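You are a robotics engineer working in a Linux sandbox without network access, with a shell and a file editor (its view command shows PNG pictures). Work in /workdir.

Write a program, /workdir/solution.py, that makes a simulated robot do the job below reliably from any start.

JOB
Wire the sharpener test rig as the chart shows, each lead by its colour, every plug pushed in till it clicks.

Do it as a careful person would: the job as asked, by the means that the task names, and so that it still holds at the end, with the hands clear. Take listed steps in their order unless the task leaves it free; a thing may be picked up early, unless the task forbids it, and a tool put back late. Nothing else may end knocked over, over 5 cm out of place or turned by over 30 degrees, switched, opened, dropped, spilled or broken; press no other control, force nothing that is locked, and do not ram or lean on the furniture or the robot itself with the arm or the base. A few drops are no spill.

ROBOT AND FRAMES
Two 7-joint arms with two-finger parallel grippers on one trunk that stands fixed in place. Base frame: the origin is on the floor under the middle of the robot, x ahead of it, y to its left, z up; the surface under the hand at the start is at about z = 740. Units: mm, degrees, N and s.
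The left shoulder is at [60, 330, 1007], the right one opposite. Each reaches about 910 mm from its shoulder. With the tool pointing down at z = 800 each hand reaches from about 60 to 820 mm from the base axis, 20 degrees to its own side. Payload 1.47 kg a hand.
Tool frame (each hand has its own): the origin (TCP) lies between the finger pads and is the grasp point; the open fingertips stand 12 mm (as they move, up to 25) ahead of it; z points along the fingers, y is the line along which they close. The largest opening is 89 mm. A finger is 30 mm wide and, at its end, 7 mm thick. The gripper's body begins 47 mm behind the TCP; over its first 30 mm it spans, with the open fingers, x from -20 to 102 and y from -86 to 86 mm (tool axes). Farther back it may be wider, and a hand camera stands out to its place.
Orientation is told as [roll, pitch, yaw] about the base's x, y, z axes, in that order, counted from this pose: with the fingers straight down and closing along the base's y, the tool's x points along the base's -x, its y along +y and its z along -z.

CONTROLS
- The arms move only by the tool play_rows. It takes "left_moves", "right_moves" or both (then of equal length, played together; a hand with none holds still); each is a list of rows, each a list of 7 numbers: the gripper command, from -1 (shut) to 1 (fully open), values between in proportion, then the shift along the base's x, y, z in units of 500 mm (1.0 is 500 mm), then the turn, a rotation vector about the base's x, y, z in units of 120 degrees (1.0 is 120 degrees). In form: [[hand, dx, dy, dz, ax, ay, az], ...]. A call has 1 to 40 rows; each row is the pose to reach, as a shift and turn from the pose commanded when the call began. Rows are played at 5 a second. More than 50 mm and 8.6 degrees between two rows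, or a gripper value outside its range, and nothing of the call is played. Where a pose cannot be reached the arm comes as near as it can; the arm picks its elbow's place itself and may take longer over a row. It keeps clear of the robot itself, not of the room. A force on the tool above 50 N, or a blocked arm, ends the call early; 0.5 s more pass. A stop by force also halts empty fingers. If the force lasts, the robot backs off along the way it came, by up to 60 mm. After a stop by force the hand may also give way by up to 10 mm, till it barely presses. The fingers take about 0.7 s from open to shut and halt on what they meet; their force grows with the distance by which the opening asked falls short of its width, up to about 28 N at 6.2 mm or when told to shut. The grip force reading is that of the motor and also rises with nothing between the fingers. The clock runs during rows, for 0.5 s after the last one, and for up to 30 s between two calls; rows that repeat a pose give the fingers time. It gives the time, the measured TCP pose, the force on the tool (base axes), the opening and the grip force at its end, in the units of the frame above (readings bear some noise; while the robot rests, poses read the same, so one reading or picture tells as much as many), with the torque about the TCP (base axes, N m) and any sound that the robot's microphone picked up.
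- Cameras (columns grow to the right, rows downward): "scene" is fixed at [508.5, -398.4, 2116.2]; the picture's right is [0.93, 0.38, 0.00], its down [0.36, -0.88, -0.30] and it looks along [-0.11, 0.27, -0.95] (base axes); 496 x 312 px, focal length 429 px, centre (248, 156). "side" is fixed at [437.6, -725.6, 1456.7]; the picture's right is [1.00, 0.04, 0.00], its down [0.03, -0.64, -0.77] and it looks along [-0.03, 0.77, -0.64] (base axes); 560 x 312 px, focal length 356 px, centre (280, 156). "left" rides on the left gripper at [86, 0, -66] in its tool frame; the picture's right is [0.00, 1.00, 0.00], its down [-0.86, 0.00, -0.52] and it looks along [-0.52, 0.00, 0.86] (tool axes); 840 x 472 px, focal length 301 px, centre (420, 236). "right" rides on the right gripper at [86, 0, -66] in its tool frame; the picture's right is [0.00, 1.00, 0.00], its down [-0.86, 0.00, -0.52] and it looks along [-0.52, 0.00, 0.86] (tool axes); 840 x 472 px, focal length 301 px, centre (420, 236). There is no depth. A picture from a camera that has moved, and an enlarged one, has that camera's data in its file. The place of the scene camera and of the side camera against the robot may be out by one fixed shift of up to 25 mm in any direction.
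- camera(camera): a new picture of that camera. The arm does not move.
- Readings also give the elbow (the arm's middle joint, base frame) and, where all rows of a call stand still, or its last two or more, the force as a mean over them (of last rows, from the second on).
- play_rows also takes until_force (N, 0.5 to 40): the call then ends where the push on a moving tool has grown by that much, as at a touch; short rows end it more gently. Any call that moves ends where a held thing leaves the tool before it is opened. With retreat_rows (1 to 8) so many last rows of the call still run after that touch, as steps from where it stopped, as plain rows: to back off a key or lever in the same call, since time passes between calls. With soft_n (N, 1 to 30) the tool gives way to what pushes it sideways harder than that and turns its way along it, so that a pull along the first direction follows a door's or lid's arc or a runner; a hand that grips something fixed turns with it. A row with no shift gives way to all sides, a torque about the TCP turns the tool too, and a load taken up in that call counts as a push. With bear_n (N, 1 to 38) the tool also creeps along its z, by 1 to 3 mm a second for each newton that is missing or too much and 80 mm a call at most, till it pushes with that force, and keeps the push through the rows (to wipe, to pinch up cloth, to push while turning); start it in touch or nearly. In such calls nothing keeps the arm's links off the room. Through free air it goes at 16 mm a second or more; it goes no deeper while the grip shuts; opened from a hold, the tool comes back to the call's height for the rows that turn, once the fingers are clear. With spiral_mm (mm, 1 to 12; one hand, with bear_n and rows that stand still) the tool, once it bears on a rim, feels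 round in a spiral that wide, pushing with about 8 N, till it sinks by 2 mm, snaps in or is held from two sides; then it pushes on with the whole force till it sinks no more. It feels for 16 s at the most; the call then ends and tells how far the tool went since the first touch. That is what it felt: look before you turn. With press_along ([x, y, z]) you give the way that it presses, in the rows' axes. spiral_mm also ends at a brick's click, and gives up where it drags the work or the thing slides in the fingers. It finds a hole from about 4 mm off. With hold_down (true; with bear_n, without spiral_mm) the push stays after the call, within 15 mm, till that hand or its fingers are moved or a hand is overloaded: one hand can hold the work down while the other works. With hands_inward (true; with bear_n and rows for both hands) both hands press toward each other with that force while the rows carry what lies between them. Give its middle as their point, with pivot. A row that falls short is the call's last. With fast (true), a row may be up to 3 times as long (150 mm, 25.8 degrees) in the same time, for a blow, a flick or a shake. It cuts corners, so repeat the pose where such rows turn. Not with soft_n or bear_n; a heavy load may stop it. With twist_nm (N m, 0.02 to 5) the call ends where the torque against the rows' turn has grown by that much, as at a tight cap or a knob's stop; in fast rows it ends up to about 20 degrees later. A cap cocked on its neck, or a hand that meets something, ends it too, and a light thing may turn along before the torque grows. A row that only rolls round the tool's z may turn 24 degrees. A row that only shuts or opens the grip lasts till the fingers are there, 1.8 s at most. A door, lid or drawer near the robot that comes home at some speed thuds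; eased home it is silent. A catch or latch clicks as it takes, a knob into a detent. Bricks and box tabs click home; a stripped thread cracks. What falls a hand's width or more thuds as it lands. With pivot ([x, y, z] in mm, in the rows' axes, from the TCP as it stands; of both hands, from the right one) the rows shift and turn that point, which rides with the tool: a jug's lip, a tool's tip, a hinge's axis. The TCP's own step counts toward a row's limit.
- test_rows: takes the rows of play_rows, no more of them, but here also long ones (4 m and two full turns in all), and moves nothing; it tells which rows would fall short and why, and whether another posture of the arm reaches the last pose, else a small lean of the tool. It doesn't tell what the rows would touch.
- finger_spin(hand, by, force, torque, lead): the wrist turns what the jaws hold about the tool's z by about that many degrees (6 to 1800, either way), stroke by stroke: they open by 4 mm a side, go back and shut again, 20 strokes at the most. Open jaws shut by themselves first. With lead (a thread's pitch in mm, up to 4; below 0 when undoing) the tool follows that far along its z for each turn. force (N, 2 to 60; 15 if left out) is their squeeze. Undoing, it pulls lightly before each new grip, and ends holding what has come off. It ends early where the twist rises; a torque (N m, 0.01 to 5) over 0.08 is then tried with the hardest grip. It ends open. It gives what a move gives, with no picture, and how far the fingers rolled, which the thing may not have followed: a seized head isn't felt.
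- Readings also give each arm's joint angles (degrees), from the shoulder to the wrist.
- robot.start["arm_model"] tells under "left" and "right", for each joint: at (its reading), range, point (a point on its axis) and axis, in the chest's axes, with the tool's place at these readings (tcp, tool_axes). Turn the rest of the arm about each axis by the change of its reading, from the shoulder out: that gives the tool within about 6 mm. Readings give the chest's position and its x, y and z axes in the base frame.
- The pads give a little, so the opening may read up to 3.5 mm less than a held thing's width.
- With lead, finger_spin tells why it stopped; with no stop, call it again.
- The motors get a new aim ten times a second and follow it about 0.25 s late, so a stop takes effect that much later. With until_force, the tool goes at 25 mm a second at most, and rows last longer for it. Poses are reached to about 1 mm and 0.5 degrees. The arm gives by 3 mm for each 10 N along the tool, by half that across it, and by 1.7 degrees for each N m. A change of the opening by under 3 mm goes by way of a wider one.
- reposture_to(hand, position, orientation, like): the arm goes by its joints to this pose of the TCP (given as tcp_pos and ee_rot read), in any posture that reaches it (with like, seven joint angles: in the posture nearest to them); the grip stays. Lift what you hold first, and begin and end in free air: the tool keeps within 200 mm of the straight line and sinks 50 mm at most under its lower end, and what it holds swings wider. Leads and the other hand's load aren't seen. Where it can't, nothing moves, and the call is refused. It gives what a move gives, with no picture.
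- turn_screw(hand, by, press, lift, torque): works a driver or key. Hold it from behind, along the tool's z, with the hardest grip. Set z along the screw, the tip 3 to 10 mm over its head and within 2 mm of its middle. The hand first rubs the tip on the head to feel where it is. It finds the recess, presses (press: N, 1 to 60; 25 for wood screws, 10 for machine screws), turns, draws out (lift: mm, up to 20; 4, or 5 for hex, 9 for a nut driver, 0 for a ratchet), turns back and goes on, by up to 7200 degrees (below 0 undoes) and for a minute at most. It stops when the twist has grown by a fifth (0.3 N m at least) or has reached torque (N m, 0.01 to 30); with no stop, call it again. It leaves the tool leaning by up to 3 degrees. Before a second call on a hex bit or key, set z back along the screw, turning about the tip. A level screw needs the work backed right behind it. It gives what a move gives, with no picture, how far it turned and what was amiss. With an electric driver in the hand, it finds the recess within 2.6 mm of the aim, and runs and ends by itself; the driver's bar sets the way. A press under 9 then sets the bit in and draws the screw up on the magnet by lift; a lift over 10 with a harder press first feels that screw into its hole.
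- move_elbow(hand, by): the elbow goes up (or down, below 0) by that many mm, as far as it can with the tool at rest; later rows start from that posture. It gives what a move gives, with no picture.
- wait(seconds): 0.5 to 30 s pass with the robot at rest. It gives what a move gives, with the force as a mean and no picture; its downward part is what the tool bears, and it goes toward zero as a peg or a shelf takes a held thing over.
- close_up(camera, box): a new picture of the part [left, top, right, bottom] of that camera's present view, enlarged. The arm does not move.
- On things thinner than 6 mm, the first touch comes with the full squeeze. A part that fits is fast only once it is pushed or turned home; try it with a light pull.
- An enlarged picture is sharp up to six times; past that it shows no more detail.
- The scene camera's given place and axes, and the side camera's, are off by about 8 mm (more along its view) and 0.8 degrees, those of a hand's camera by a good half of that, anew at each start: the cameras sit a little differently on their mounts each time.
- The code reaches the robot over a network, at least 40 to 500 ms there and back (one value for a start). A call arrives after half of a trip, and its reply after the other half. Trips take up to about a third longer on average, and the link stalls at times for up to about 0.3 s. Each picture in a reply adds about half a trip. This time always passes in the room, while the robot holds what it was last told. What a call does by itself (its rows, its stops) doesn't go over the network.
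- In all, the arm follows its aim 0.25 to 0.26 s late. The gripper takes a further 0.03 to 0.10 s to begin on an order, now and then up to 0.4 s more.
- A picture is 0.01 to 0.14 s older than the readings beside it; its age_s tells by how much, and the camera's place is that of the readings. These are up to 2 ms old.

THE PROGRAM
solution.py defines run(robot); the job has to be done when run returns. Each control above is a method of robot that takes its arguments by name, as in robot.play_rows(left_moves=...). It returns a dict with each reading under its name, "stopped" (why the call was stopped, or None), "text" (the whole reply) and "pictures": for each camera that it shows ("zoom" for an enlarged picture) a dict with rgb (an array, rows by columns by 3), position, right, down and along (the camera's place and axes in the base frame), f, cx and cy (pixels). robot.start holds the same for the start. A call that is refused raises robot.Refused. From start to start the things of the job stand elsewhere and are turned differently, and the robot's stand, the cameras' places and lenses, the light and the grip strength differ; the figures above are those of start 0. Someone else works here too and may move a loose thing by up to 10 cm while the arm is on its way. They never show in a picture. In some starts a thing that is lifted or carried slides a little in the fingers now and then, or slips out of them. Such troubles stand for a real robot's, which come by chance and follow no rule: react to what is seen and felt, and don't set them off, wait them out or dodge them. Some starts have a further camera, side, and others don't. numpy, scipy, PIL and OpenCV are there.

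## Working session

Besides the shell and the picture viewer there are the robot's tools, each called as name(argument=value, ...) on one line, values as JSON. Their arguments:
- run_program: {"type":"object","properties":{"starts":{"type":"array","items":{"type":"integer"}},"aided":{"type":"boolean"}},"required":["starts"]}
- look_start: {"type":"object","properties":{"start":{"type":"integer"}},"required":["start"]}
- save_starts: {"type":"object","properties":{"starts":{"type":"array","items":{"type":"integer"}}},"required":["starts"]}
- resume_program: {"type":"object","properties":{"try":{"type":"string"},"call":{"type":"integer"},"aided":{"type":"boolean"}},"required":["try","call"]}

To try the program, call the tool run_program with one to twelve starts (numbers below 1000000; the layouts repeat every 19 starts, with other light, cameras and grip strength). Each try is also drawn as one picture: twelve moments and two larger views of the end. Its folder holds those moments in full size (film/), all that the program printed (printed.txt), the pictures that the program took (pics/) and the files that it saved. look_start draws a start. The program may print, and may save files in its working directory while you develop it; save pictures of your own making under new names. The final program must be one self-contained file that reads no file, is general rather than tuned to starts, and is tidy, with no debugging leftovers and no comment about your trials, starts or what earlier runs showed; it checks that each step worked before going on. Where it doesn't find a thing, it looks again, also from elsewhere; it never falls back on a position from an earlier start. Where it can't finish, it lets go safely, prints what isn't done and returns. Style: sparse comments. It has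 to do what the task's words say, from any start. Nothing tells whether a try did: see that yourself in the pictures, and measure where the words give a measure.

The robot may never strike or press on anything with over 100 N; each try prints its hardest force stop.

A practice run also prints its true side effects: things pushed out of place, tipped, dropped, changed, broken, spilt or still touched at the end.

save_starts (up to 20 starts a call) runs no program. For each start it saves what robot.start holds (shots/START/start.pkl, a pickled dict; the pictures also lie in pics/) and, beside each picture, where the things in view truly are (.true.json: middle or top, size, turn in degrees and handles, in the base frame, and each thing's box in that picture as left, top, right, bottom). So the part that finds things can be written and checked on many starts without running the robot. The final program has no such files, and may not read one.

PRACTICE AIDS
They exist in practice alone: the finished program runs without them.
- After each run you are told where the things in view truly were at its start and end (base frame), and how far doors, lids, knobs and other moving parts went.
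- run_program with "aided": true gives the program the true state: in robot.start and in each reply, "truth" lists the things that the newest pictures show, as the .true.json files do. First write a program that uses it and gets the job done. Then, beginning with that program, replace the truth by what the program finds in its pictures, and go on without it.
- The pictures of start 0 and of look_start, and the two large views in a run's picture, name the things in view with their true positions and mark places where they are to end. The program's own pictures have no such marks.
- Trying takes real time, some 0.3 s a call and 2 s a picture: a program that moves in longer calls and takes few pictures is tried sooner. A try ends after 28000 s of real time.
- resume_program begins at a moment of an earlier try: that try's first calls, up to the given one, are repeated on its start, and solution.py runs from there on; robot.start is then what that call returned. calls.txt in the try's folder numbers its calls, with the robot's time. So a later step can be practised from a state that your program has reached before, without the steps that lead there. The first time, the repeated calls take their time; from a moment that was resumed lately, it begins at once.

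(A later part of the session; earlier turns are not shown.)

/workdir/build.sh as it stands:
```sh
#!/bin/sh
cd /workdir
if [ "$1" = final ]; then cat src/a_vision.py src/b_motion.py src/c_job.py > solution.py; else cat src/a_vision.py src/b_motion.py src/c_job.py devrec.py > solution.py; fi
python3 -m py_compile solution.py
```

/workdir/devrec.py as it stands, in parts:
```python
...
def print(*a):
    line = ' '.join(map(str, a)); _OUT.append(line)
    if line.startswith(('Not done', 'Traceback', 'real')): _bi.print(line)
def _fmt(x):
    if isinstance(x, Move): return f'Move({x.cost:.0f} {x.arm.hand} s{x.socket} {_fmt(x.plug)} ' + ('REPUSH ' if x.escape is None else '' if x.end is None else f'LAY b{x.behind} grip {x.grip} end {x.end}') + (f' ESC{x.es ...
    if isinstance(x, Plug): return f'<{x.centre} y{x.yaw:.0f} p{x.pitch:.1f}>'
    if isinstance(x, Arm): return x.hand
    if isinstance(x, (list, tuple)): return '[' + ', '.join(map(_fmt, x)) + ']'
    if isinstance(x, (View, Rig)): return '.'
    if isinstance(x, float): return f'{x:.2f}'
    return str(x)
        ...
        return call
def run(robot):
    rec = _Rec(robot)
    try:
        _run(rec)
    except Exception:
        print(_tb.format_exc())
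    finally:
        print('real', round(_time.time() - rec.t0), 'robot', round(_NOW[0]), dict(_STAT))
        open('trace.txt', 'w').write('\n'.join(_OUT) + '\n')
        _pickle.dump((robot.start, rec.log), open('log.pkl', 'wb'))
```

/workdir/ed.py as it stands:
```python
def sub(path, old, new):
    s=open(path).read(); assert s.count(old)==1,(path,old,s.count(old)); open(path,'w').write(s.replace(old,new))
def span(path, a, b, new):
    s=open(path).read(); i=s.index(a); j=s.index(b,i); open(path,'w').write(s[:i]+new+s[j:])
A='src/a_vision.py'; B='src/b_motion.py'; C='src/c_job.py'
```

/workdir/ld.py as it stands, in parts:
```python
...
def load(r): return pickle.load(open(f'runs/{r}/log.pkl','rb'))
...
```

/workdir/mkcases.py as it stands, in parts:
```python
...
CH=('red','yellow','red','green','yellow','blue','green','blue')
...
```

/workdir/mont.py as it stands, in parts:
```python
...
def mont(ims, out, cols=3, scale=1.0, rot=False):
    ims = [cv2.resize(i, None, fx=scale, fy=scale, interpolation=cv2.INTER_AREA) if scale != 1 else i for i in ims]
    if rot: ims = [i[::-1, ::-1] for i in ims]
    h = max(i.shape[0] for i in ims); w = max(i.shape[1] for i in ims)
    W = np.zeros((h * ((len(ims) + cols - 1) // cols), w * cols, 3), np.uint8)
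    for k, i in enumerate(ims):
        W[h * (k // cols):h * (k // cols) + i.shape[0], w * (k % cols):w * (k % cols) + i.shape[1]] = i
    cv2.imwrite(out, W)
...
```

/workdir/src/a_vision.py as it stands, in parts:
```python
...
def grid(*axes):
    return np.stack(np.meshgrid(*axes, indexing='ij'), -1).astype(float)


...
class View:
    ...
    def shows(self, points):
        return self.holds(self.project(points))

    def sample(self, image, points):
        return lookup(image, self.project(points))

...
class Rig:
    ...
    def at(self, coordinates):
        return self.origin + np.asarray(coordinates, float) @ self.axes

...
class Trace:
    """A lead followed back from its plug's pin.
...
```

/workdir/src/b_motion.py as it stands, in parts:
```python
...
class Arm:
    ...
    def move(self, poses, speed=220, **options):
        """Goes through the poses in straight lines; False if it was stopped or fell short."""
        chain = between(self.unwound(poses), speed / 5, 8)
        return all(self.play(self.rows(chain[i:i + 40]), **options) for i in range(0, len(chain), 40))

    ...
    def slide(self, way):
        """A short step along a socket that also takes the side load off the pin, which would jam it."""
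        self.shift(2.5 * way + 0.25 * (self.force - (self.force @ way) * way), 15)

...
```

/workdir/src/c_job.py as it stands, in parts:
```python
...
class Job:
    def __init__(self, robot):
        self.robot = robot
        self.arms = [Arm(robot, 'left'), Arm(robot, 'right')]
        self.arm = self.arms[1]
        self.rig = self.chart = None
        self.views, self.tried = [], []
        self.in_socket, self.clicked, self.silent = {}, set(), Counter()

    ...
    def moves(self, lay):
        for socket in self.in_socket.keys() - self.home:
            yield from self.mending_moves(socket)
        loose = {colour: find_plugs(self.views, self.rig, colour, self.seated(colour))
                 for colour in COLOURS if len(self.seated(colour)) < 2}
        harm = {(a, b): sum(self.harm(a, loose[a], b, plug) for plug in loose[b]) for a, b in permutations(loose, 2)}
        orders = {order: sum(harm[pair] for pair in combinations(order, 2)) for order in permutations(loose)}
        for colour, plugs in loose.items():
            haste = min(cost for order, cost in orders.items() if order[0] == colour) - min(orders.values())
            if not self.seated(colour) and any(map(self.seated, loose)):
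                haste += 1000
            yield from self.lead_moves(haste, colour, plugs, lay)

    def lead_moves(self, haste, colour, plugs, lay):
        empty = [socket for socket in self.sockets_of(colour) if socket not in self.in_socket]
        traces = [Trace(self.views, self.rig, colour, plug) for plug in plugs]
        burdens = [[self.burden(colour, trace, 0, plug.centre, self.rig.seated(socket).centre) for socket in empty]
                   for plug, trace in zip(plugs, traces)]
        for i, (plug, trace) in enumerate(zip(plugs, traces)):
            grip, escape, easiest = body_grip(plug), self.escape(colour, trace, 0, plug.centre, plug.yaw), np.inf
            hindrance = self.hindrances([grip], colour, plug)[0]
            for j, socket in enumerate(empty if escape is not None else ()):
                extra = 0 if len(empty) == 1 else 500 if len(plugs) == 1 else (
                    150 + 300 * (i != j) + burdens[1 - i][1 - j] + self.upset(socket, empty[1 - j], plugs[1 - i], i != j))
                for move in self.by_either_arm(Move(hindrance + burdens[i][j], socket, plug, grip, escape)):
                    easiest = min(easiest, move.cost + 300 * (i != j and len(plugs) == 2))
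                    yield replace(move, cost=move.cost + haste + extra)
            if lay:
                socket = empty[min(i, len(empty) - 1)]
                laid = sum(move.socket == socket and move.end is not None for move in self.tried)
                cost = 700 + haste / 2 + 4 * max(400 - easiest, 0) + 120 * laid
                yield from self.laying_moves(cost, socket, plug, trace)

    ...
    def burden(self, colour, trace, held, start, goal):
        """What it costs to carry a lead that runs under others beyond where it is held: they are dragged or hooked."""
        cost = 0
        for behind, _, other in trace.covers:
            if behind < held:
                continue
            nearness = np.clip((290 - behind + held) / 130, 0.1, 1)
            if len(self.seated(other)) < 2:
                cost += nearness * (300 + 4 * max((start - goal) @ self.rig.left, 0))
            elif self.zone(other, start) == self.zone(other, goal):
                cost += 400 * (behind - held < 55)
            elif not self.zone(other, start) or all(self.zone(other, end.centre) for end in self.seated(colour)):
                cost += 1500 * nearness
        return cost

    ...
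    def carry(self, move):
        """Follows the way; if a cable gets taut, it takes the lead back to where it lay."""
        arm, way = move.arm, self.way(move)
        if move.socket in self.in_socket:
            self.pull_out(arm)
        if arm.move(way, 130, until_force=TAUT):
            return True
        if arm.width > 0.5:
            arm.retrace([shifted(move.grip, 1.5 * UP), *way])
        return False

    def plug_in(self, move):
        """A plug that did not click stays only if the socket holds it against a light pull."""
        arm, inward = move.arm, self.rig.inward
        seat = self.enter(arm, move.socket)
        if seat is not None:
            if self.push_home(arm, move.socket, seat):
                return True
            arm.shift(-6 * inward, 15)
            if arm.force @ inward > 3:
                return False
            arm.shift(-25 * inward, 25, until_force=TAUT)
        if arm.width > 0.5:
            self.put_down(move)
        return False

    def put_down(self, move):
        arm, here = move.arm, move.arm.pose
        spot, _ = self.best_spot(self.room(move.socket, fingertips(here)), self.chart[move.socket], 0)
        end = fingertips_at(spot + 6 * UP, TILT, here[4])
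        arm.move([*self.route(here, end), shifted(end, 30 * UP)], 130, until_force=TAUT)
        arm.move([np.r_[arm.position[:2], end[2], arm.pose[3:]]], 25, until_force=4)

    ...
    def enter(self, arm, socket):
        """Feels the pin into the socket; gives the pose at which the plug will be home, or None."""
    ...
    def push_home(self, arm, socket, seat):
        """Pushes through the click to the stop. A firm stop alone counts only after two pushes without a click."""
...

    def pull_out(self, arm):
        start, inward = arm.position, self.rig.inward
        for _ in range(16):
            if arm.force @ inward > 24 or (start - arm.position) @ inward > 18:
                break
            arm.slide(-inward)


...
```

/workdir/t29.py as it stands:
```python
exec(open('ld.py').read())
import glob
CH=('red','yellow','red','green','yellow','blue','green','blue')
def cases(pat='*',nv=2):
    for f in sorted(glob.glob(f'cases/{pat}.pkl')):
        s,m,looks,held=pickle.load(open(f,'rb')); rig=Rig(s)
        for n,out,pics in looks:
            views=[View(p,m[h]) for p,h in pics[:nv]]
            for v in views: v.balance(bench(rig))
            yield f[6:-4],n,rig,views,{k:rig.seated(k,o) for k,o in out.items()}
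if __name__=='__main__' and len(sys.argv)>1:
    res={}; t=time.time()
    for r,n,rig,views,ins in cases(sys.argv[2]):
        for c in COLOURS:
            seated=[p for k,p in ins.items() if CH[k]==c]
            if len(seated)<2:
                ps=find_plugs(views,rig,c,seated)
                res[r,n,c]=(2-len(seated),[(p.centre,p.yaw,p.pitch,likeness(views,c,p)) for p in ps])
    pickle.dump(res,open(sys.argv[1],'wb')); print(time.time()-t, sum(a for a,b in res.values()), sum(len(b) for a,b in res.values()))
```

View /workdir/v/a.png

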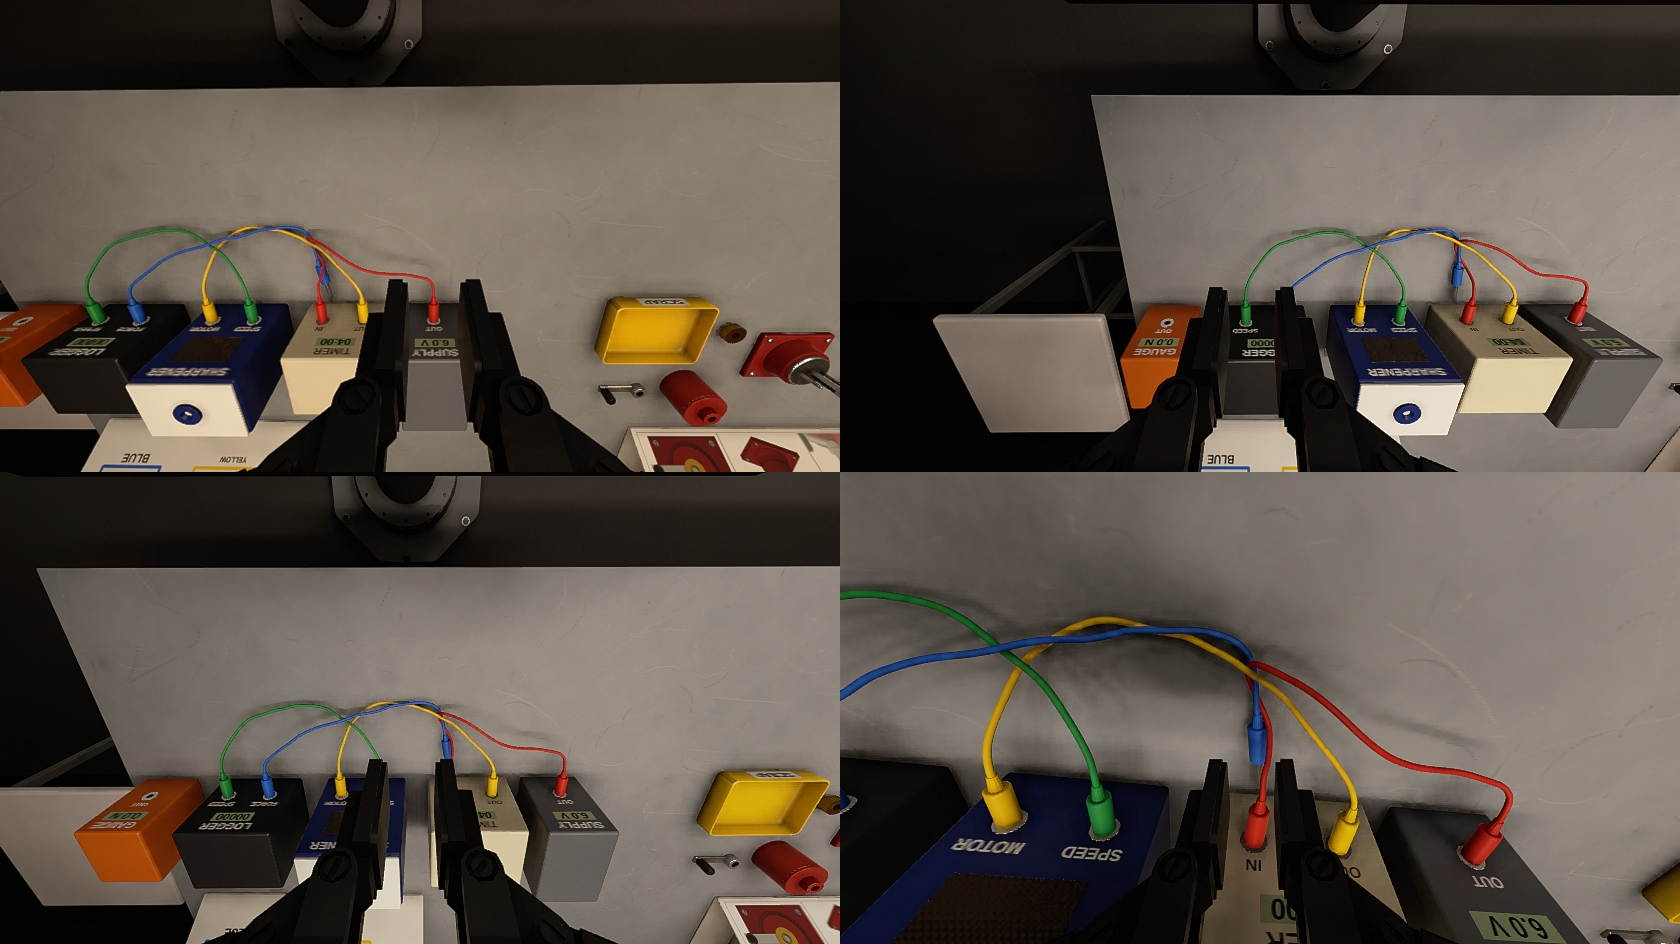

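```bash
cd /workdir; cat mont.py; cat ld.py; cat mkcases.py; cat t34.py; python3 - <<'E'
import glob, json
fs=sorted(glob.glob('runs/023_start61/pics/*.json'))
out=[]
for f in fs:
    j=json.load(open(f)); out.append(f"{f.split('/')[-1][:-5]}:{j['position'][0]:.0f},{j['position'][1]:.0f},{j['position'][2]:.0f}")
print(' '.join(out))
E
```

```text
import sys, cv2, numpy as np
def mont(ims, out, cols=3, scale=1.0, rot=False):
    ims = [cv2.resize(i, None, fx=scale, fy=scale, interpolation=cv2.INTER_AREA) if scale != 1 else i for i in ims]
    if rot: ims = [i[::-1, ::-1] for i in ims]
    h = max(i.shape[0] for i in ims); w = max(i.shape[1] for i in ims)
    W = np.zeros((h * ((len(ims) + cols - 1) // cols), w * cols, 3), np.uint8)
    for k, i in enumerate(ims):
        W[h * (k // cols):h * (k // cols) + i.shape[0], w * (k % cols):w * (k % cols) + i.shape[1]] = i
    cv2.imwrite(out, W)
if __name__ == '__main__':
    out, cols, scale = sys.argv[1], int(sys.argv[2]), float(sys.argv[3])
    ims = []
    for f in sys.argv[4:]:
        i = cv2.imread(f); cv2.putText(i, f.split('/')[-1][:-4], (5, 22), 0, 0.8, (255, 255, 0), 2); ims.append(i)
    mont(ims, out, cols, scale)
import pickle, time, types, sys
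from PIL import Image
exec(open('solution.py').read())
find_plugs=_find
def load(r): return pickle.load(open(f'runs/{r}/log.pkl','rb'))
def pic(log,n):
    name,kw,r,t=log[n-1]; p=r['pictures']; return p.get('zoom') or p[kw['camera']]
def calib(r):
    import os
    f=f'runs/{r}/cal.pkl'
    if os.path.exists(f): s,m=pickle.load(open(f,'rb')); return Rig(s),m
    start,log=load(r)
    shots=[(kw['camera'], x['pictures'][kw['camera']]) for n,kw,x,t in log[:13] if n=='camera']
    s=find_sockets([View(p) for _,p in shots[:2]])
    _,m,ok=calibrate(shots,s,{'left':np.zeros(6),'right':np.zeros(6)})
    s=find_sockets([View(p,m[h]) for h,p in shots[:2]+shots[-2:]])
    rig,m,ok=calibrate(shots,s,m); pickle.dump((rig.sockets,m),open(f,'wb')); return rig,m
def bench(rig): return rig.at(grid(np.arange(30, 290, 10), np.arange(-320, 400, 10), [0])[:, :, 0])
def view(log,n,rig,m,white=None):
    v=View(pic(log,n),m[log[n-1][1]['camera']],white)
    if log[n-1][0]=='camera': v.balance(bench(rig))
    return v
def cams(log,a,b): return [(i+1,l[0],l[1]['camera']) for i,l in enumerate(log) if a<=i+1<=b and l[0] in('camera','close_up')]
def save(name,*imgs,cols=2):
    h=max(i.shape[0] for i in imgs); w=max(i.shape[1] for i in imgs)
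    out=np.zeros((h*((len(imgs)+cols-1)//cols),w*cols,3),np.uint8)
    for k,i in enumerate(imgs):
        if i.ndim==2: i=np.dstack([np.clip(i*200,0,255).astype(np.uint8)]*3)
        out[k//cols*h:k//cols*h+i.shape[0],k%cols*w:k%cols*w+i.shape[1]]=i
    Image.fromarray(out).save('v/'+name+'.png')
# collects look cycles and in-hand close-ups of runs into cases/<run>.pkl
exec(open('ld.py').read())
import re,os
os.makedirs('cases',exist_ok=True)
CH=('red','yellow','red','green','yellow','blue','green','blue')
for r in sys.argv[1:]:
    start,log=load(r); rig,m=calib(r); looks=[]; held=[]; sock=None
    f=f'runs/{r}/trace.txt' if os.path.exists(f'runs/{r}/trace.txt') else f'runs/{r}/printed.txt'
    for l in open(f):
        a=re.match(r'--- \d+s #(\d+) home .*? out (\{.*\}) (\d+) views',l)
        if a:
            n=int(a[1]); c=[x for x in cams(log,28,n) if x[1]=='camera'][-int(a[3]):][:4]
            looks.append((n,eval(a[2]),[(pic(log,i),h) for i,_,h in c]))
        a=re.search(r'approach \[Move\(\d+ (\w+) s(\d)',l)
        if a: sock=int(a[2]); hand=a[1]
        a=re.match(r'\d+s #(\d+) held_plug',l)
        if a:
            n=int(a[1]); w=[x for x in cams(log,28,n) if x[1]=='camera'][-1][0]
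            rd=next(x[2] for x in log[n-2::-1] if isinstance(x[2],dict) and f'{hand}_tcp_pos' in x[2])
            held.append((n,CH[sock],hand,pic(log,n),view(log,w,rig,m).white,{k:v for k,v in rd.items() if k!='pictures'}))
    if r=='013_start25': looks=looks[::4]
    pickle.dump((rig.sockets,m,looks,held),open(f'cases/{r}.pkl','wb')); print(r,len(looks),len(held))
# offline planner on recorded looks
exec(open('t29.py').read().split("if __name__")[0])
import builtins; print=builtins.print
start=pickle.load(open('shots/0/start.pkl','rb'))
for a in sys.argv[1:]:
    run,*ns=a.split(':')
    for k,(r,n,rig,views,ins) in enumerate(cases(run,4)):
        if ns and str(k) not in ns: continue
        job=Job(types.SimpleNamespace(start=start)); job.rig,job.chart,job.views,job.in_socket=rig,CH,views,ins
        job.clicked=set(ins); t=time.time()
        ms=sorted(job.moves(True),key=lambda m:m.cost)
        print(r,k,n,sorted(ins),f'{time.time()-t:.1f}s')
        seen=set()
        for m in ms:
            key=(m.socket,m.end is None,tuple(m.plug.centre.round()))
            if key not in seen and len(seen)<4: seen.add(key); print('    ',_fmt(m)[:190])
000_left:290,110,1145 000_right:262,-178,1206 000_scene:23,626,1312 000_side:-196,-1080,1185 004_left:253,200,1038 007_right:252,-200,1038 010_left:385,77,913 013_right:386,-148,913 016_left:348,110,873 018_right:349,-182,871 022_left:361,152,924 024_right:363,-225,926 028_left:336,130,1071 030_right:338,-201,1071 033_zoom:336,130,1071 038_right:374,-230,1138 041_right:374,30,1138 048_right:312,-39,893 056_zoom:406,-80,850 078_right:375,30,1138 082_right:375,-229,1138 088_right:448,-81,933 106_zoom:404,-79,851 122_right:375,31,1138 125_right:374,-230,1138 132_left:348,-2,892 140_zoom:406,140,851 159_left:375,230,1138 162_left:375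,-29,1138 168_left:450,140,933 183_zoom:407,140,851 188_zoom:409,141,850 205_left:375,231,1138 209_left:375,-30,1138 213_right:374,-230,1138 217_right:375,30,1139 222_right:432,-182,912 234_right:375,30,1138 237_right:374,-230,1138 242_left:375,231,1138 245_left:374,-29,1138 252_right:276,-265,894 258_zoom:405,-245,850 276_right:374,-230,1137 279_right:374,30,1138 284_right:449,-246,933 299_zoom:406,-246,851 317_right:374,-230,1138 320_right:375,31,1138 325_left:374,230,1138 328_left:374,-29,1138 334_left:327,-261,913 345_left:375,-30,1138 348_left:375,230,1139 352_right:375,-230,1138 355_right:375,30,1138 362_left:362,-195,892 368_zoom:406,-20,851 387_left:375,-30,1138 390_left:375,230,1138 396_left:450,-20,931 411_zoom:406,-20,851 428_left:375,-30,1138 431_left:375,230,1139 435_right:375,-230,1138 438_right:374,29,1138 444_right:521,-228,913 454_right:374,-230,1138 458_right:374,30,1138 462_left:375,230,1138 465_left:375,-30,1138 470_left:339,-125,913 481_left:375,230,1138 484_left:375,-30,1138 490_left:355,150,896 496_zoom:406,240,851 500_zoom:403,240,841 518_left:375,230,1138 521_left:374,-30,1138 526_left:449,239,932 540_zoom:407,240,850 557_left:375,230,1139 560_left:375,-29,1138 566_right:464,141,894 572_zoom:407,79,849 576_zoom:409,80,851 584_right:374,30,1137 587_right:374,-229,1137 592_right:428,80,925 600_right:375,30,1138 603_right:375,-230,1138 607_left:375,230,1138 610_left:375,-30,1138 616_left:429,82,924 630_zoom:407,80,850 636_left:374,-30,1138 639_left:375,230,1138 644_left:428,113,894 651_zoom:406,81,851 655_zoom:406,82,848 674_left:375,-30,1138 677_left:375,231,1138 682_left:450,81,932 698_zoom:407,79,851 715_left:375,-29,1138 718_left:375,230,1138 722_right:375,-230,1138 725_right:374,30,1138 731_right:368,150,894 737_zoom:406,-186,849 754_right:374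,-230,1138 757_right:374,30,1138 762_right:448,-186,933 777_zoom:406,-185,851 794_right:374,-229,1138 797_right:374,31,1138 801_left:375,230,1138 804_left:375,-30,1138 807_left:295,-30,1138 810_left:295,229,1138 815_right:294,-230,1138 818_right:294,30,1138 823_right:442,102,913 833_right:374,30,1138 836_right:374,-230,1138 840_left:375,230,1139 843_left:375,-30,1138 846_left:295,-30,1139 849_left:295,230,1138 854_right:294,-230,1138 857_right:294,30,1138 862_right:401,80,913 868_right:374,30,1138 871_right:374,-230,1137 875_left:375,230,1138 878_left:374,-30,1138 882_left:295,-30,1138 885_left:295,230,1138 889_right:294,-230,1138 892_right:294,30,1138 897_right:400,57,913
```

```bash
cd /workdir; cat > mont2.py <<'E'
import sys, json, glob, cv2, numpy as np
from mont import mont
run=sys.argv[1]; ims=[]
x0,x1,y0,y1=[float(v) for v in sys.argv[2].split(',')]
for n in sys.argv[3:]:
    f=glob.glob(f'runs/{run}/pics/{int(n):03d}_*.png')[0]; j=json.load(open(f[:-3]+'json')); im=cv2.imread(f)
    X,Y=np.meshgrid(np.arange(x1,x0,-0.9),np.arange(y1,y0,-0.9),indexing='ij')
    P=np.stack([X,Y,np.full_like(X,748)],-1)-j['position']
    z=P@j['along']; u=j['cx']+j['f']*(P@j['right'])/z; v=j['cy']+j['f']*(P@j['down'])/z
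    o=cv2.remap(im,u.astype('f4'),v.astype('f4'),cv2.INTER_CUBIC); cv2.putText(o,n,(5,22),0,0.8,(255,255,0),2); ims.append(o)
mont(ims,'v/a.png',2)
E
python3 mont2.py 023_start61 240,570,-400,280 41 217 234 320 345 428 458 484
```

```text
(no output)
```

View /workdir/v/a.png

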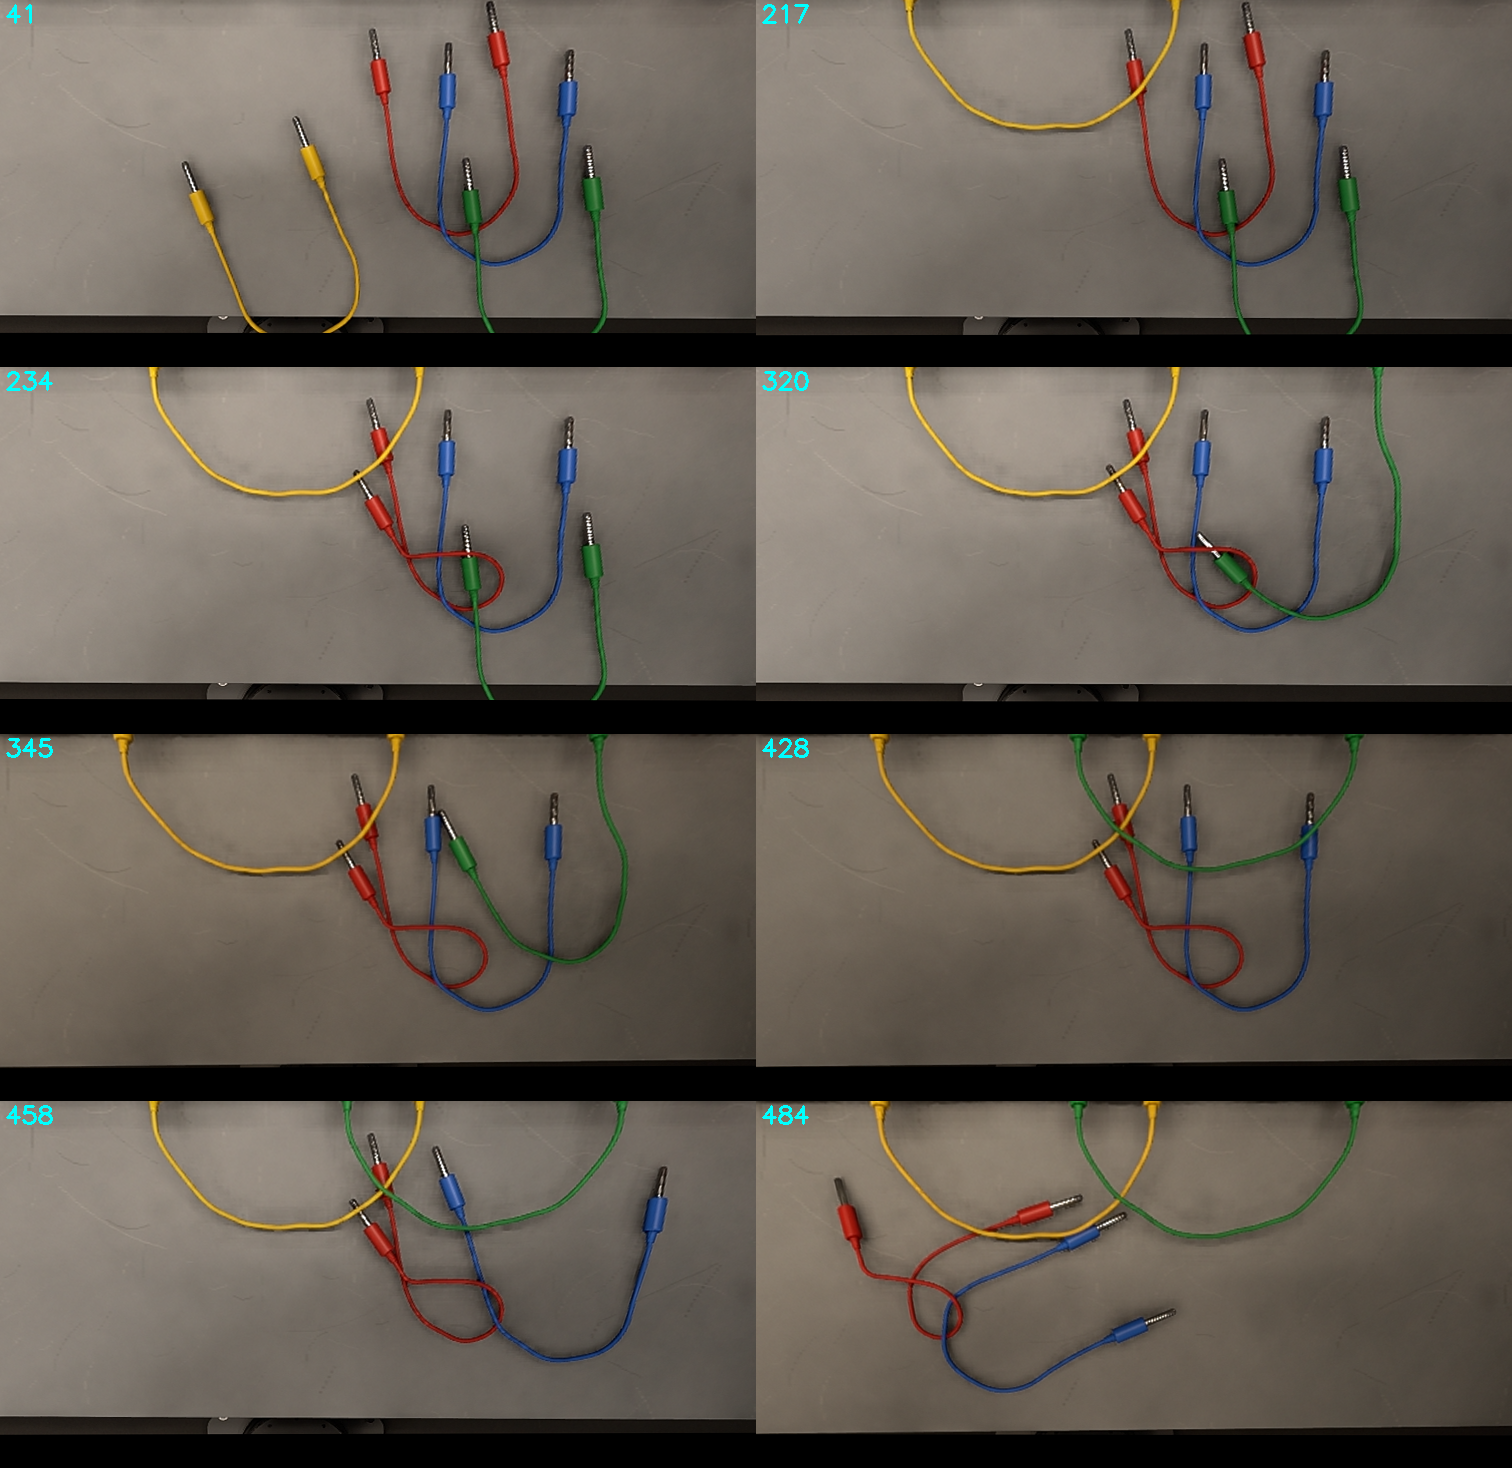

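```bash
cd /workdir; for r in runs/018_* runs/019_*; do s=${r##*start}; echo "L$((s%19)) $(python3 summ.py $r | grep -v survey | awk '/^==/{printf "%s ", $2; next}{ if ($0 ~ /LAY/) printf "%s:%s(%s%s) ", $4,$5,"L",$NF; else printf "%s:%s%s ", $4,$5, ($NF=="OK"?"":"!")}')"; done | sort -V | sed 's/runs\///'; cat t29.py | head -30; ls cases
```

```text
L0 018_start38 s4:c192 s1:c51 s7:c252 s5:c1111(Lb65) s5:c69 s2:c528 s0:c1302(Lb35) s0:c44 s6:c902(Lb135) s6:c393 s3:c782(Lb55) s3:c25 
L0 019_start57 s4:c196 s1:c58 s7:c961 s5:c326 s0:c510 s2:c46 s3:c169 s6:c772(Lb45) s6:c39 
L1 018_start39 s4:c150 s1:c41 s7:c441 s5:c421 s2:c798(Lb65) s0:c768(Lb45) s0:c196 s2:c61 s3:c858(Lb75) s3:c191 s6:c535 
L2 019_start40 s7:c221 s5:c80 s0:c211 s2:c46 s1:c615 s4:c8 s6:c619 s3:c54 
L3 018_start41 s7:c352 s5:c230 s4:c380 s1:c408 s2:c760(Lb35) s0:c797(Lb35) s2:c388 s0:c98 s3:c811(Lb65) s3:c189 s6:c804(Lb65) s6:c0 
L4 018_start42 s4:c350 s1:c209 s6:c1192 s3:c985 s5:c829 s7:c1120(Lb35) s7:c776 s0:c798(Lb65) s0:c280 s2:c828(Lb85) s2:c19 
L4 019_start61 s4:c350 s1:c210 s2:c1105(Lb0) s0:c1059 s3:c1566(Lb55) s5:c1560(Lb135) s2:c641 s6:c410 s3:c885(Lb55) s3:c200 s7:c471! s5:c751(Lb35) s5:c311 s7:c100 
L5 019_start43 s4:c167 s1:c247 s2:c751(Lb35) s2:c478! s6:c518 s3:c437 s7:c349 s5:c751(Lb35) s5:c92 s2:c751(Lb35) s2:c482 s0:c781(Lb35) s0:c48 
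L6 018_start44 s6:c408 s3:c257 s2:c594 s0:c730(Lb0) s0:c301 s7:c812(Lb75) s1:c260 s4:c46 s5:c666 s7:c40 
L6 019_start63 s6:c405 s3:c250 s2:c593 s0:c730(Lb0) s0:c302 s7:c810(Lb75) s1:c260 s4:c49 s7:c320 s5:c817(Ltake_hold#335!) s5:c944(Lb105) s5:c67 
L7 019_start45 s0:c241 s2:c46 s4:c214 s1:c83 s3:c291 s6:c238 s5:c349 s7:c107 
L8 019_start46 s4:c246 s1:c85 s7:c299 s5:c134 s3:c888 s6:c1101(Lb35) s6:c733 s0:c1114(Lb105) s0:c335 s2:c152 
L9 019_start47 s7:c279 s5:c176 s0:c693 s2:c641 s3:c207 s6:c457 s1:c755(Lb0) s1:c768(Lb0) s1:c763(Lb0) s1:c833(Lb35) s4:c1052(Lb145) s1:c336 s4:c772(Lb45) s4:c0 
L10 019_start48 s4:c247 s1:c127 s7:c288 s5:c85 s3:c849 s6:c669 s0:c1258(Lb85) s0:c248 s2:c292 
L11 018_start49 s7:c171 s5:c235 s4:c298 s1:c311 s6:c601 s3:c879(Lb75) s3:c145 s0:c782(Lb35) s0:c674 s2:c813(Lb55) s2:c139 
L12 019_start50 s5:c288 s7:c56 s4:c427 s1:c242 s2:c560 s0:c103 s3:c766(Lb45) s3:c208 s6:c766(Ltake_hold#296!) s6:c804(Lb55) s6:c38 
L13 018_start32 s5:c359 s7:c70 s4:c281 s1:c250 s2:c599 s0:c1020(Lb125) s0:c892(Lb105) s0:c782(Lcarry#245!) s0:c812(Lcarry#271!) s0:c86 s3:c259 s6:c441 
L13 019_start51 s5:c360 s7:c73 s4:c295 s1:c250 s2:c598 s0:c781(Lb35) s0:c48 s3:c260 s6:c274 
L14 018_start33 s7:c221 s5:c155 s0:c211 s2:c59 s3:c208 s6:c39 s1:c783(Lb0) s1:c753(Lb0) s1:c769(Lb0) s1:c1029(Lb-33) s4:c525 s1:c752(Lb35) s1:c7 
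L14 019_start52 s7:c221! s7:c52 s5:c156 s0:c211 s2:c60 s3:c207 s6:c38 s1:c620 s4:c36 
L15 018_start34 s4:c370 s1:c377 s0:c919(Lb35) s0:c500 s2:c83 s7:c183 s5:c30 s6:c957 s3:c538 
L16 018_start35 s7:c210 s5:c759(Lb35) s5:c48 s1:c890 s4:c649 s0:c971(Lb95) s0:c672 s2:c813(Lb55) s2:c124 s3:c768(Lb45) s6:c202 s3:c47 
L17 018_start36 s6:c150 s3:c297 s1:c473 s4:c834(Lb45) s4:c103 s7:c777(Lb35) s7:c236 s5:c812(Lb75) s5:c21 s0:c864(Lb55) s0:c302 s2:c118 
L18 018_start37 s7:c164 s5:c768(Lb45) s5:c0 s4:c255 s1:c86 s2:c784(Lb55) s0:c780(Lb35) s0:c329 s2:c839(Lb45) s2:c126 s3:c752(Lb35) s3:c150 s6:c500 
exec(open('ld.py').read())
import glob
CH=('red','yellow','red','green','yellow','blue','green','blue')
def cases(pat='*',nv=2):
    for f in sorted(glob.glob(f'cases/{pat}.pkl')):
        s,m,looks,held=pickle.load(open(f,'rb')); rig=Rig(s)
        for n,out,pics in looks:
            views=[View(p,m[h]) for p,h in pics[:nv]]
            for v in views: v.balance(bench(rig))
            yield f[6:-4],n,rig,views,{k:rig.seated(k,o) for k,o in out.items()}
if __name__=='__main__' and len(sys.argv)>1:
    res={}; t=time.time()
    for r,n,rig,views,ins in cases(sys.argv[2]):
        for c in COLOURS:
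            seated=[p for k,p in ins.items() if CH[k]==c]
            if len(seated)<2:
                ps=find_plugs(views,rig,c,seated)
                res[r,n,c]=(2-len(seated),[(p.centre,p.yaw,p.pitch,likeness(views,c,p)) for p in ps])
    pickle.dump(res,open(sys.argv[1],'wb')); print(time.time()-t, sum(a for a,b in res.values()), sum(len(b) for a,b in res.values()))
013_start19.pkl
013_start20.pkl
013_start21.pkl
013_start22.pkl
013_start23.pkl
013_start24.pkl
013_start25.pkl
013_start26.pkl
013_start27.pkl
013_start28.pkl
013_start29.pkl
013_start30.pkl
018_start32.pkl
018_start33.pkl
018_start34.pkl
018_start35.pkl
018_start36.pkl
018_start37.pkl
018_start38.pkl
018_start39.pkl
018_start41.pkl
018_start42.pkl
018_start44.pkl
018_start49.pkl
```

```bash
cd /workdir; cp -r src src_v3c; python3 - <<'E'
exec(open('ed.py').read())
span(C, "    def plug_in(self, move):", "    def put_down", '''    def plug_in(self, move):
        """A plug that did not click stays only if the socket holds it against a light pull."""
        arm = move.arm
        seat = self.enter(arm, move.socket)
        if seat is not None and self.push_home(arm, move.socket, seat):
            return True
        if (seat is None or self.pull_out(arm, 4)) and arm.width > 0.5:
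            self.put_down(move)
        return False

''')
span(C, "    def pull_out(self, arm):", "\n\ndef run(robot):", '''    def pull_out(self, arm, most):
        """Draws the pin out of the socket's grip; False if that needs more than this force."""
        start, inward = arm.position, self.rig.inward
        for _ in range(16):
            if arm.force @ inward > most:
                return False
            if (start - arm.position) @ inward > 18:
                break
            arm.slide(-inward)
        return True
''')
sub(C, '''        if move.socket in self.in_socket:
            self.pull_out(arm)
''', '''        if move.socket in self.in_socket and not self.pull_out(arm, 24):
            return False
''')
sub(C, "        self.views, self.tried = [], []\n", "        self.views, self.traces, self.tried = [], {}, []\n")
sub(C, '''        harm = {(a, b): sum(''', '''        self.traces = {colour: [Trace(self.views, self.rig, colour, plug) for plug in loose[colour]] for colour in loose}
        harm = {(a, b): sum(''')
sub(C, "        traces = [Trace(self.views, self.rig, colour, plug) for plug in plugs]\n", "        traces = self.traces[colour]\n")
sub(C, '''                cost += nearness * (300 + 4 * max((start - goal) @ self.rig.left, 0))
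''', '''                bend = trace.place(min(behind - 30, held + 170))
                cost += nearness * (300 + 4 * max((start - goal) @ self.rig.left, 0))
                cost += 900 * any(cover.parts(bend, goal) for cover in self.traces[other])
''')
s=open(A).read()
s+='''
    def place(self, behind):
        return min(self.marks, key=lambda mark: abs(mark[0] - behind))[1]

    def parts(self, a, b):
        """Whether the lead runs between these two places."""
        x, y = (b - a)[:2]
        along, aside = ((np.array([mark[1] for mark in self.marks]) - a)[:, :2] @ [[x, -y], [y, x]]).T
        return ((aside[:-1] * aside[1:] < 0) & (along[1:] > 0) & (along[1:] < x * x + y * y)).any()
'''
open(A,'w').write(s)
E
./build.sh; python3 mkcases.py $(ls runs | grep '^019_') 2>&1 | tail -12
cat > t36.py <<'E'
# planner with and without the hook cost
exec(open('t29.py').read().split("if __name__")[0])
import builtins; print=builtins.print
from multiprocessing import Pool
start=pickle.load(open('shots/0/start.pkl','rb'))
parts=Trace.parts
def one(run):
    out=[]
    for k,(r,n,rig,views,ins) in enumerate(cases(run,4)):
        best=[]
        for on in (0,1):
            Trace.parts=parts if on else (lambda s,a,b: False)
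            job=Job(types.SimpleNamespace(start=start)); job.rig,job.chart,job.views,job.in_socket=rig,CH,views,ins
            job.clicked=set(ins)
            ms=sorted(job.moves(True),key=lambda m:m.cost)
            best.append(_fmt(ms[0])[:170] if ms else None)
        if best[0]!=best[1]: out.append(f'{r} L{int(r.split("start")[1])%19} {k} #{n} {sorted(ins)}\n    old {best[0]}\n    new {best[1]}')
    return out
runs=[f[6:-4] for f in sorted(glob.glob('cases/01[89]*.pkl'))]
with Pool(4) as p:
    for o in p.imap(one,runs):
        for l in o: print(l)
E
nproc; timeout 560 python3 t36.py
```

```text
2
```

```bash
cd /workdir; ls cases | tail -13; sed -i 's/Pool(4)/Pool(2)/; s/for l in o: print(l)/for l in o: print(l, flush=True)/' t36.py; export OMP_NUM_THREADS=1 OPENBLAS_NUM_THREADS=1; (time python3 t34.py 019_start61:2) 2>&1 | tail
```

```text
018_start49.pkl
019_start40.pkl
019_start43.pkl
019_start45.pkl
019_start46.pkl
019_start47.pkl
019_start48.pkl
019_start50.pkl
019_start51.pkl
019_start52.pkl
019_start57.pkl
019_start61.pkl
019_start63.pkl
019_start61 2 100 [1, 4] 10.1s
     Move(1189 right s6 <[ 385.  -249.7  748.4] y7 p0.7> )
     Move(1227 right s3 <[ 373.6 -140.2  748.6] y7 p-0.6> LAY b0 grip [ 373.6 -140.2  766.1    0.     7.2] end [381.8 -25.2 766.1   0.   -0. ])
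     Move(1370 right s0 <[491.6 -56.7 747.8] y11 p0.7> LAY b45 grip [447.3 -64.6 766.1   0.    7.8] end [413.4 184.7 766.1   0.   -0. ] ESC[-73.6 -12.7  26.4])
     Move(1519 right s3 <[ 385.  -249.7  748.4] y7 p0.7> )

real	0m11.447s
user	0m11.118s
sys	0m0.646s
```

```bash
cd /workdir; python3 - <<'E'
s=open('t36.py').read()
s=s.replace("""        for on in (0,1):
            Trace.parts=parts if on else (lambda s,a,b: False)
""","""        hit=[]
        for on in (1,0):
            if not on and not any(hit): best.insert(0,best[0]); break
            Trace.parts=(lambda s,a,b: hit.append(parts(s,a,b)) or hit[-1]) if on else (lambda s,a,b: False)
""").replace("best.append(_fmt","best.insert(0,_fmt")
open('t36.py','w').write(s)
E
export OMP_NUM_THREADS=1 OPENBLAS_NUM_THREADS=1; python3 t36.py > t36.out 2>&1; cat t36.out
```

```text
Still running in the background as job /tmp/bash_jobs.1000/be3d2a4e0335 (pid 6159).
```

```bash
cd /workdir; cat t36.out
```

```text
018_start42 L4 2 #97 [1, 4]
    old Move(1105 right s2 <[ 516.4 -161.8  747.2] y12 p0.9> LAY b0 grip [ 516.4 -161.8  766.3    0.    12.1] end [396.7 -65.9 766.3   0.   -0.1])
    new Move(1192 right s6 <[ 385.2 -248.2  747. ] y7 p1.2> )
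019_start47 L9 2 #101 [5, 7]
    old Move(694 left s0 <[470.8  66.9 747.8] y-24 p1.6> )
    new Move(907 left s3 <[ 411.  -165.8  748.1] y21 p1.2> )
019_start57 L0 2 #100 [1, 4]
    old Move(961 right s7 <[390.  -37.6 747.3] y23 p0.6> )
    new Move(1028 left s7 <[ 430.  -139.2  747.1] y20 p0.8> LAY b115 grip [ 322.3 -178.5  766.     0.     8.3] end [295.9 -50.3 766.    0.    0. ] ESC[ -79.7 -126.7   36.8])
019_start61 L4 2 #100 [1, 4]
    old Move(1105 right s2 <[ 516.1 -163.6  748.1] y12 p0.9> LAY b0 grip [ 516.1 -163.6  766.1    0.    11.8] end [381.8  13.8 766.1   0.   -0. ])
    new Move(1189 right s6 <[ 385.  -249.7  748.4] y7 p0.7> )
```

```bash
cd /workdir; cat > mont3.py <<'E'
# top views of looks: run:k ...
exec(open('t29.py').read().split("if __name__")[0])
from mont import mont
ims=[]
for a in sys.argv[1:]:
    run,*ns=a.split(':')
    for k,(r,n,rig,views,ins) in enumerate(cases(run,2)):
        if ns and str(k) not in ns: continue
        P=rig.at(grid(np.arange(0,330,1.0),np.arange(380,-380,-1.0),[8])[:,:,0])
        o=np.zeros(P.shape[:2]+(3,),np.uint8); best=np.full(P.shape[:2],1e9)
        for v in views:
            d=np.linalg.norm((P-v.eye)[...,:2],axis=-1)+1e4*~v.shows(P)
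            m=d<best; o[m]=v.sample(v.rgb,P)[m]; best=np.minimum(best,d)
        o=o[...,::-1].copy(); cv2.putText(o,f'{r} {k}',(5,320),0,0.6,(255,255,0),1); ims.append(o)
mont(ims,'v/a.png',2)
E
python3 mont3.py 019_start47:2:3:4:6 019_start57:2:3:4:5
```

```text
(no output)
```

View /workdir/v/a.png

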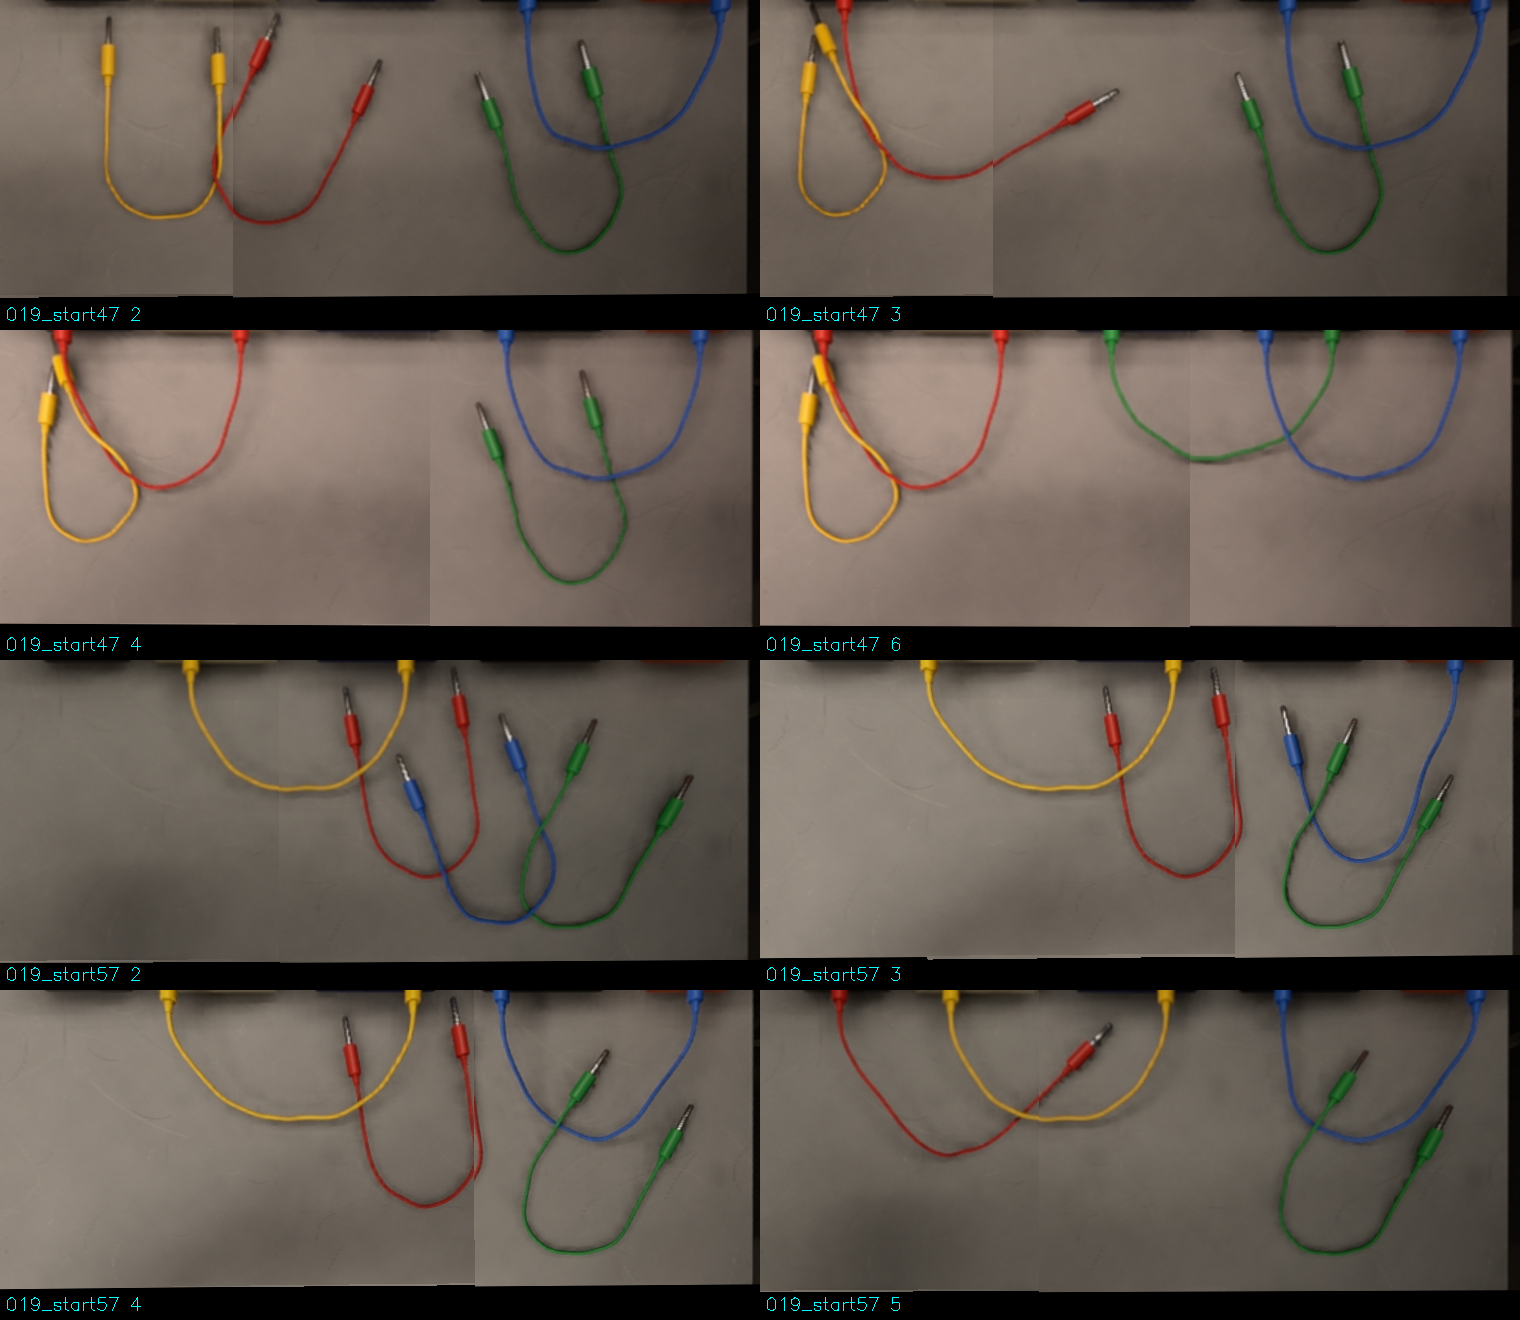

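```bash
cd /workdir; awk 'length>120{print FILENAME": "FNR": "$0}' src/*.py; python3 - <<'E'
import ast,re,collections
s=''.join(open(f'src/{n}.py').read() for n in ('a_vision','b_motion','c_job'))
t=ast.parse(s)
names=collections.Counter(re.findall(r'[A-Za-z_]\w*',s))
for n in ast.walk(t):
    if isinstance(n,(ast.FunctionDef,ast.ClassDef)) and names[n.name]<2: print('unused def',n.name)
    if isinstance(n,ast.Name) and isinstance(n.ctx,ast.Store) and names[n.id]<2: print('unused',n.id)
    if isinstance(n,ast.alias) and names[n.name.split('.')[0] if not n.asname else n.asname]<2: print('unused import',n.name)
    if isinstance(n,ast.FunctionDef):
        used={x.id for x in ast.walk(n) if isinstance(x,ast.Name) and isinstance(x.ctx,ast.Load)}
        for a in n.args.args:
            if a.arg not in used and a.arg!='self': print('unused arg',n.name,a.arg)
        for x in ast.walk(n):
            if isinstance(x,ast.Name) and isinstance(x.ctx,ast.Store) and x.id not in used and x.id!='_': print('unused local',n.name,x.id)
E
```

```text
src/c_job.py: 198:         self.traces = {colour: [Trace(self.views, self.rig, colour, plug) for plug in loose[colour]] for colour in loose}
src/c_job.py: 217:                     150 + 300 * (i != j) + burdens[1 - i][1 - j] + self.upset(socket, empty[1 - j], plugs[1 - i], i != j))
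src/c_job.py: 326:         for move, hindrance in zip(moves, self.hindrances([move.grip for move in moves], colour, plug) if moves else ()):
```

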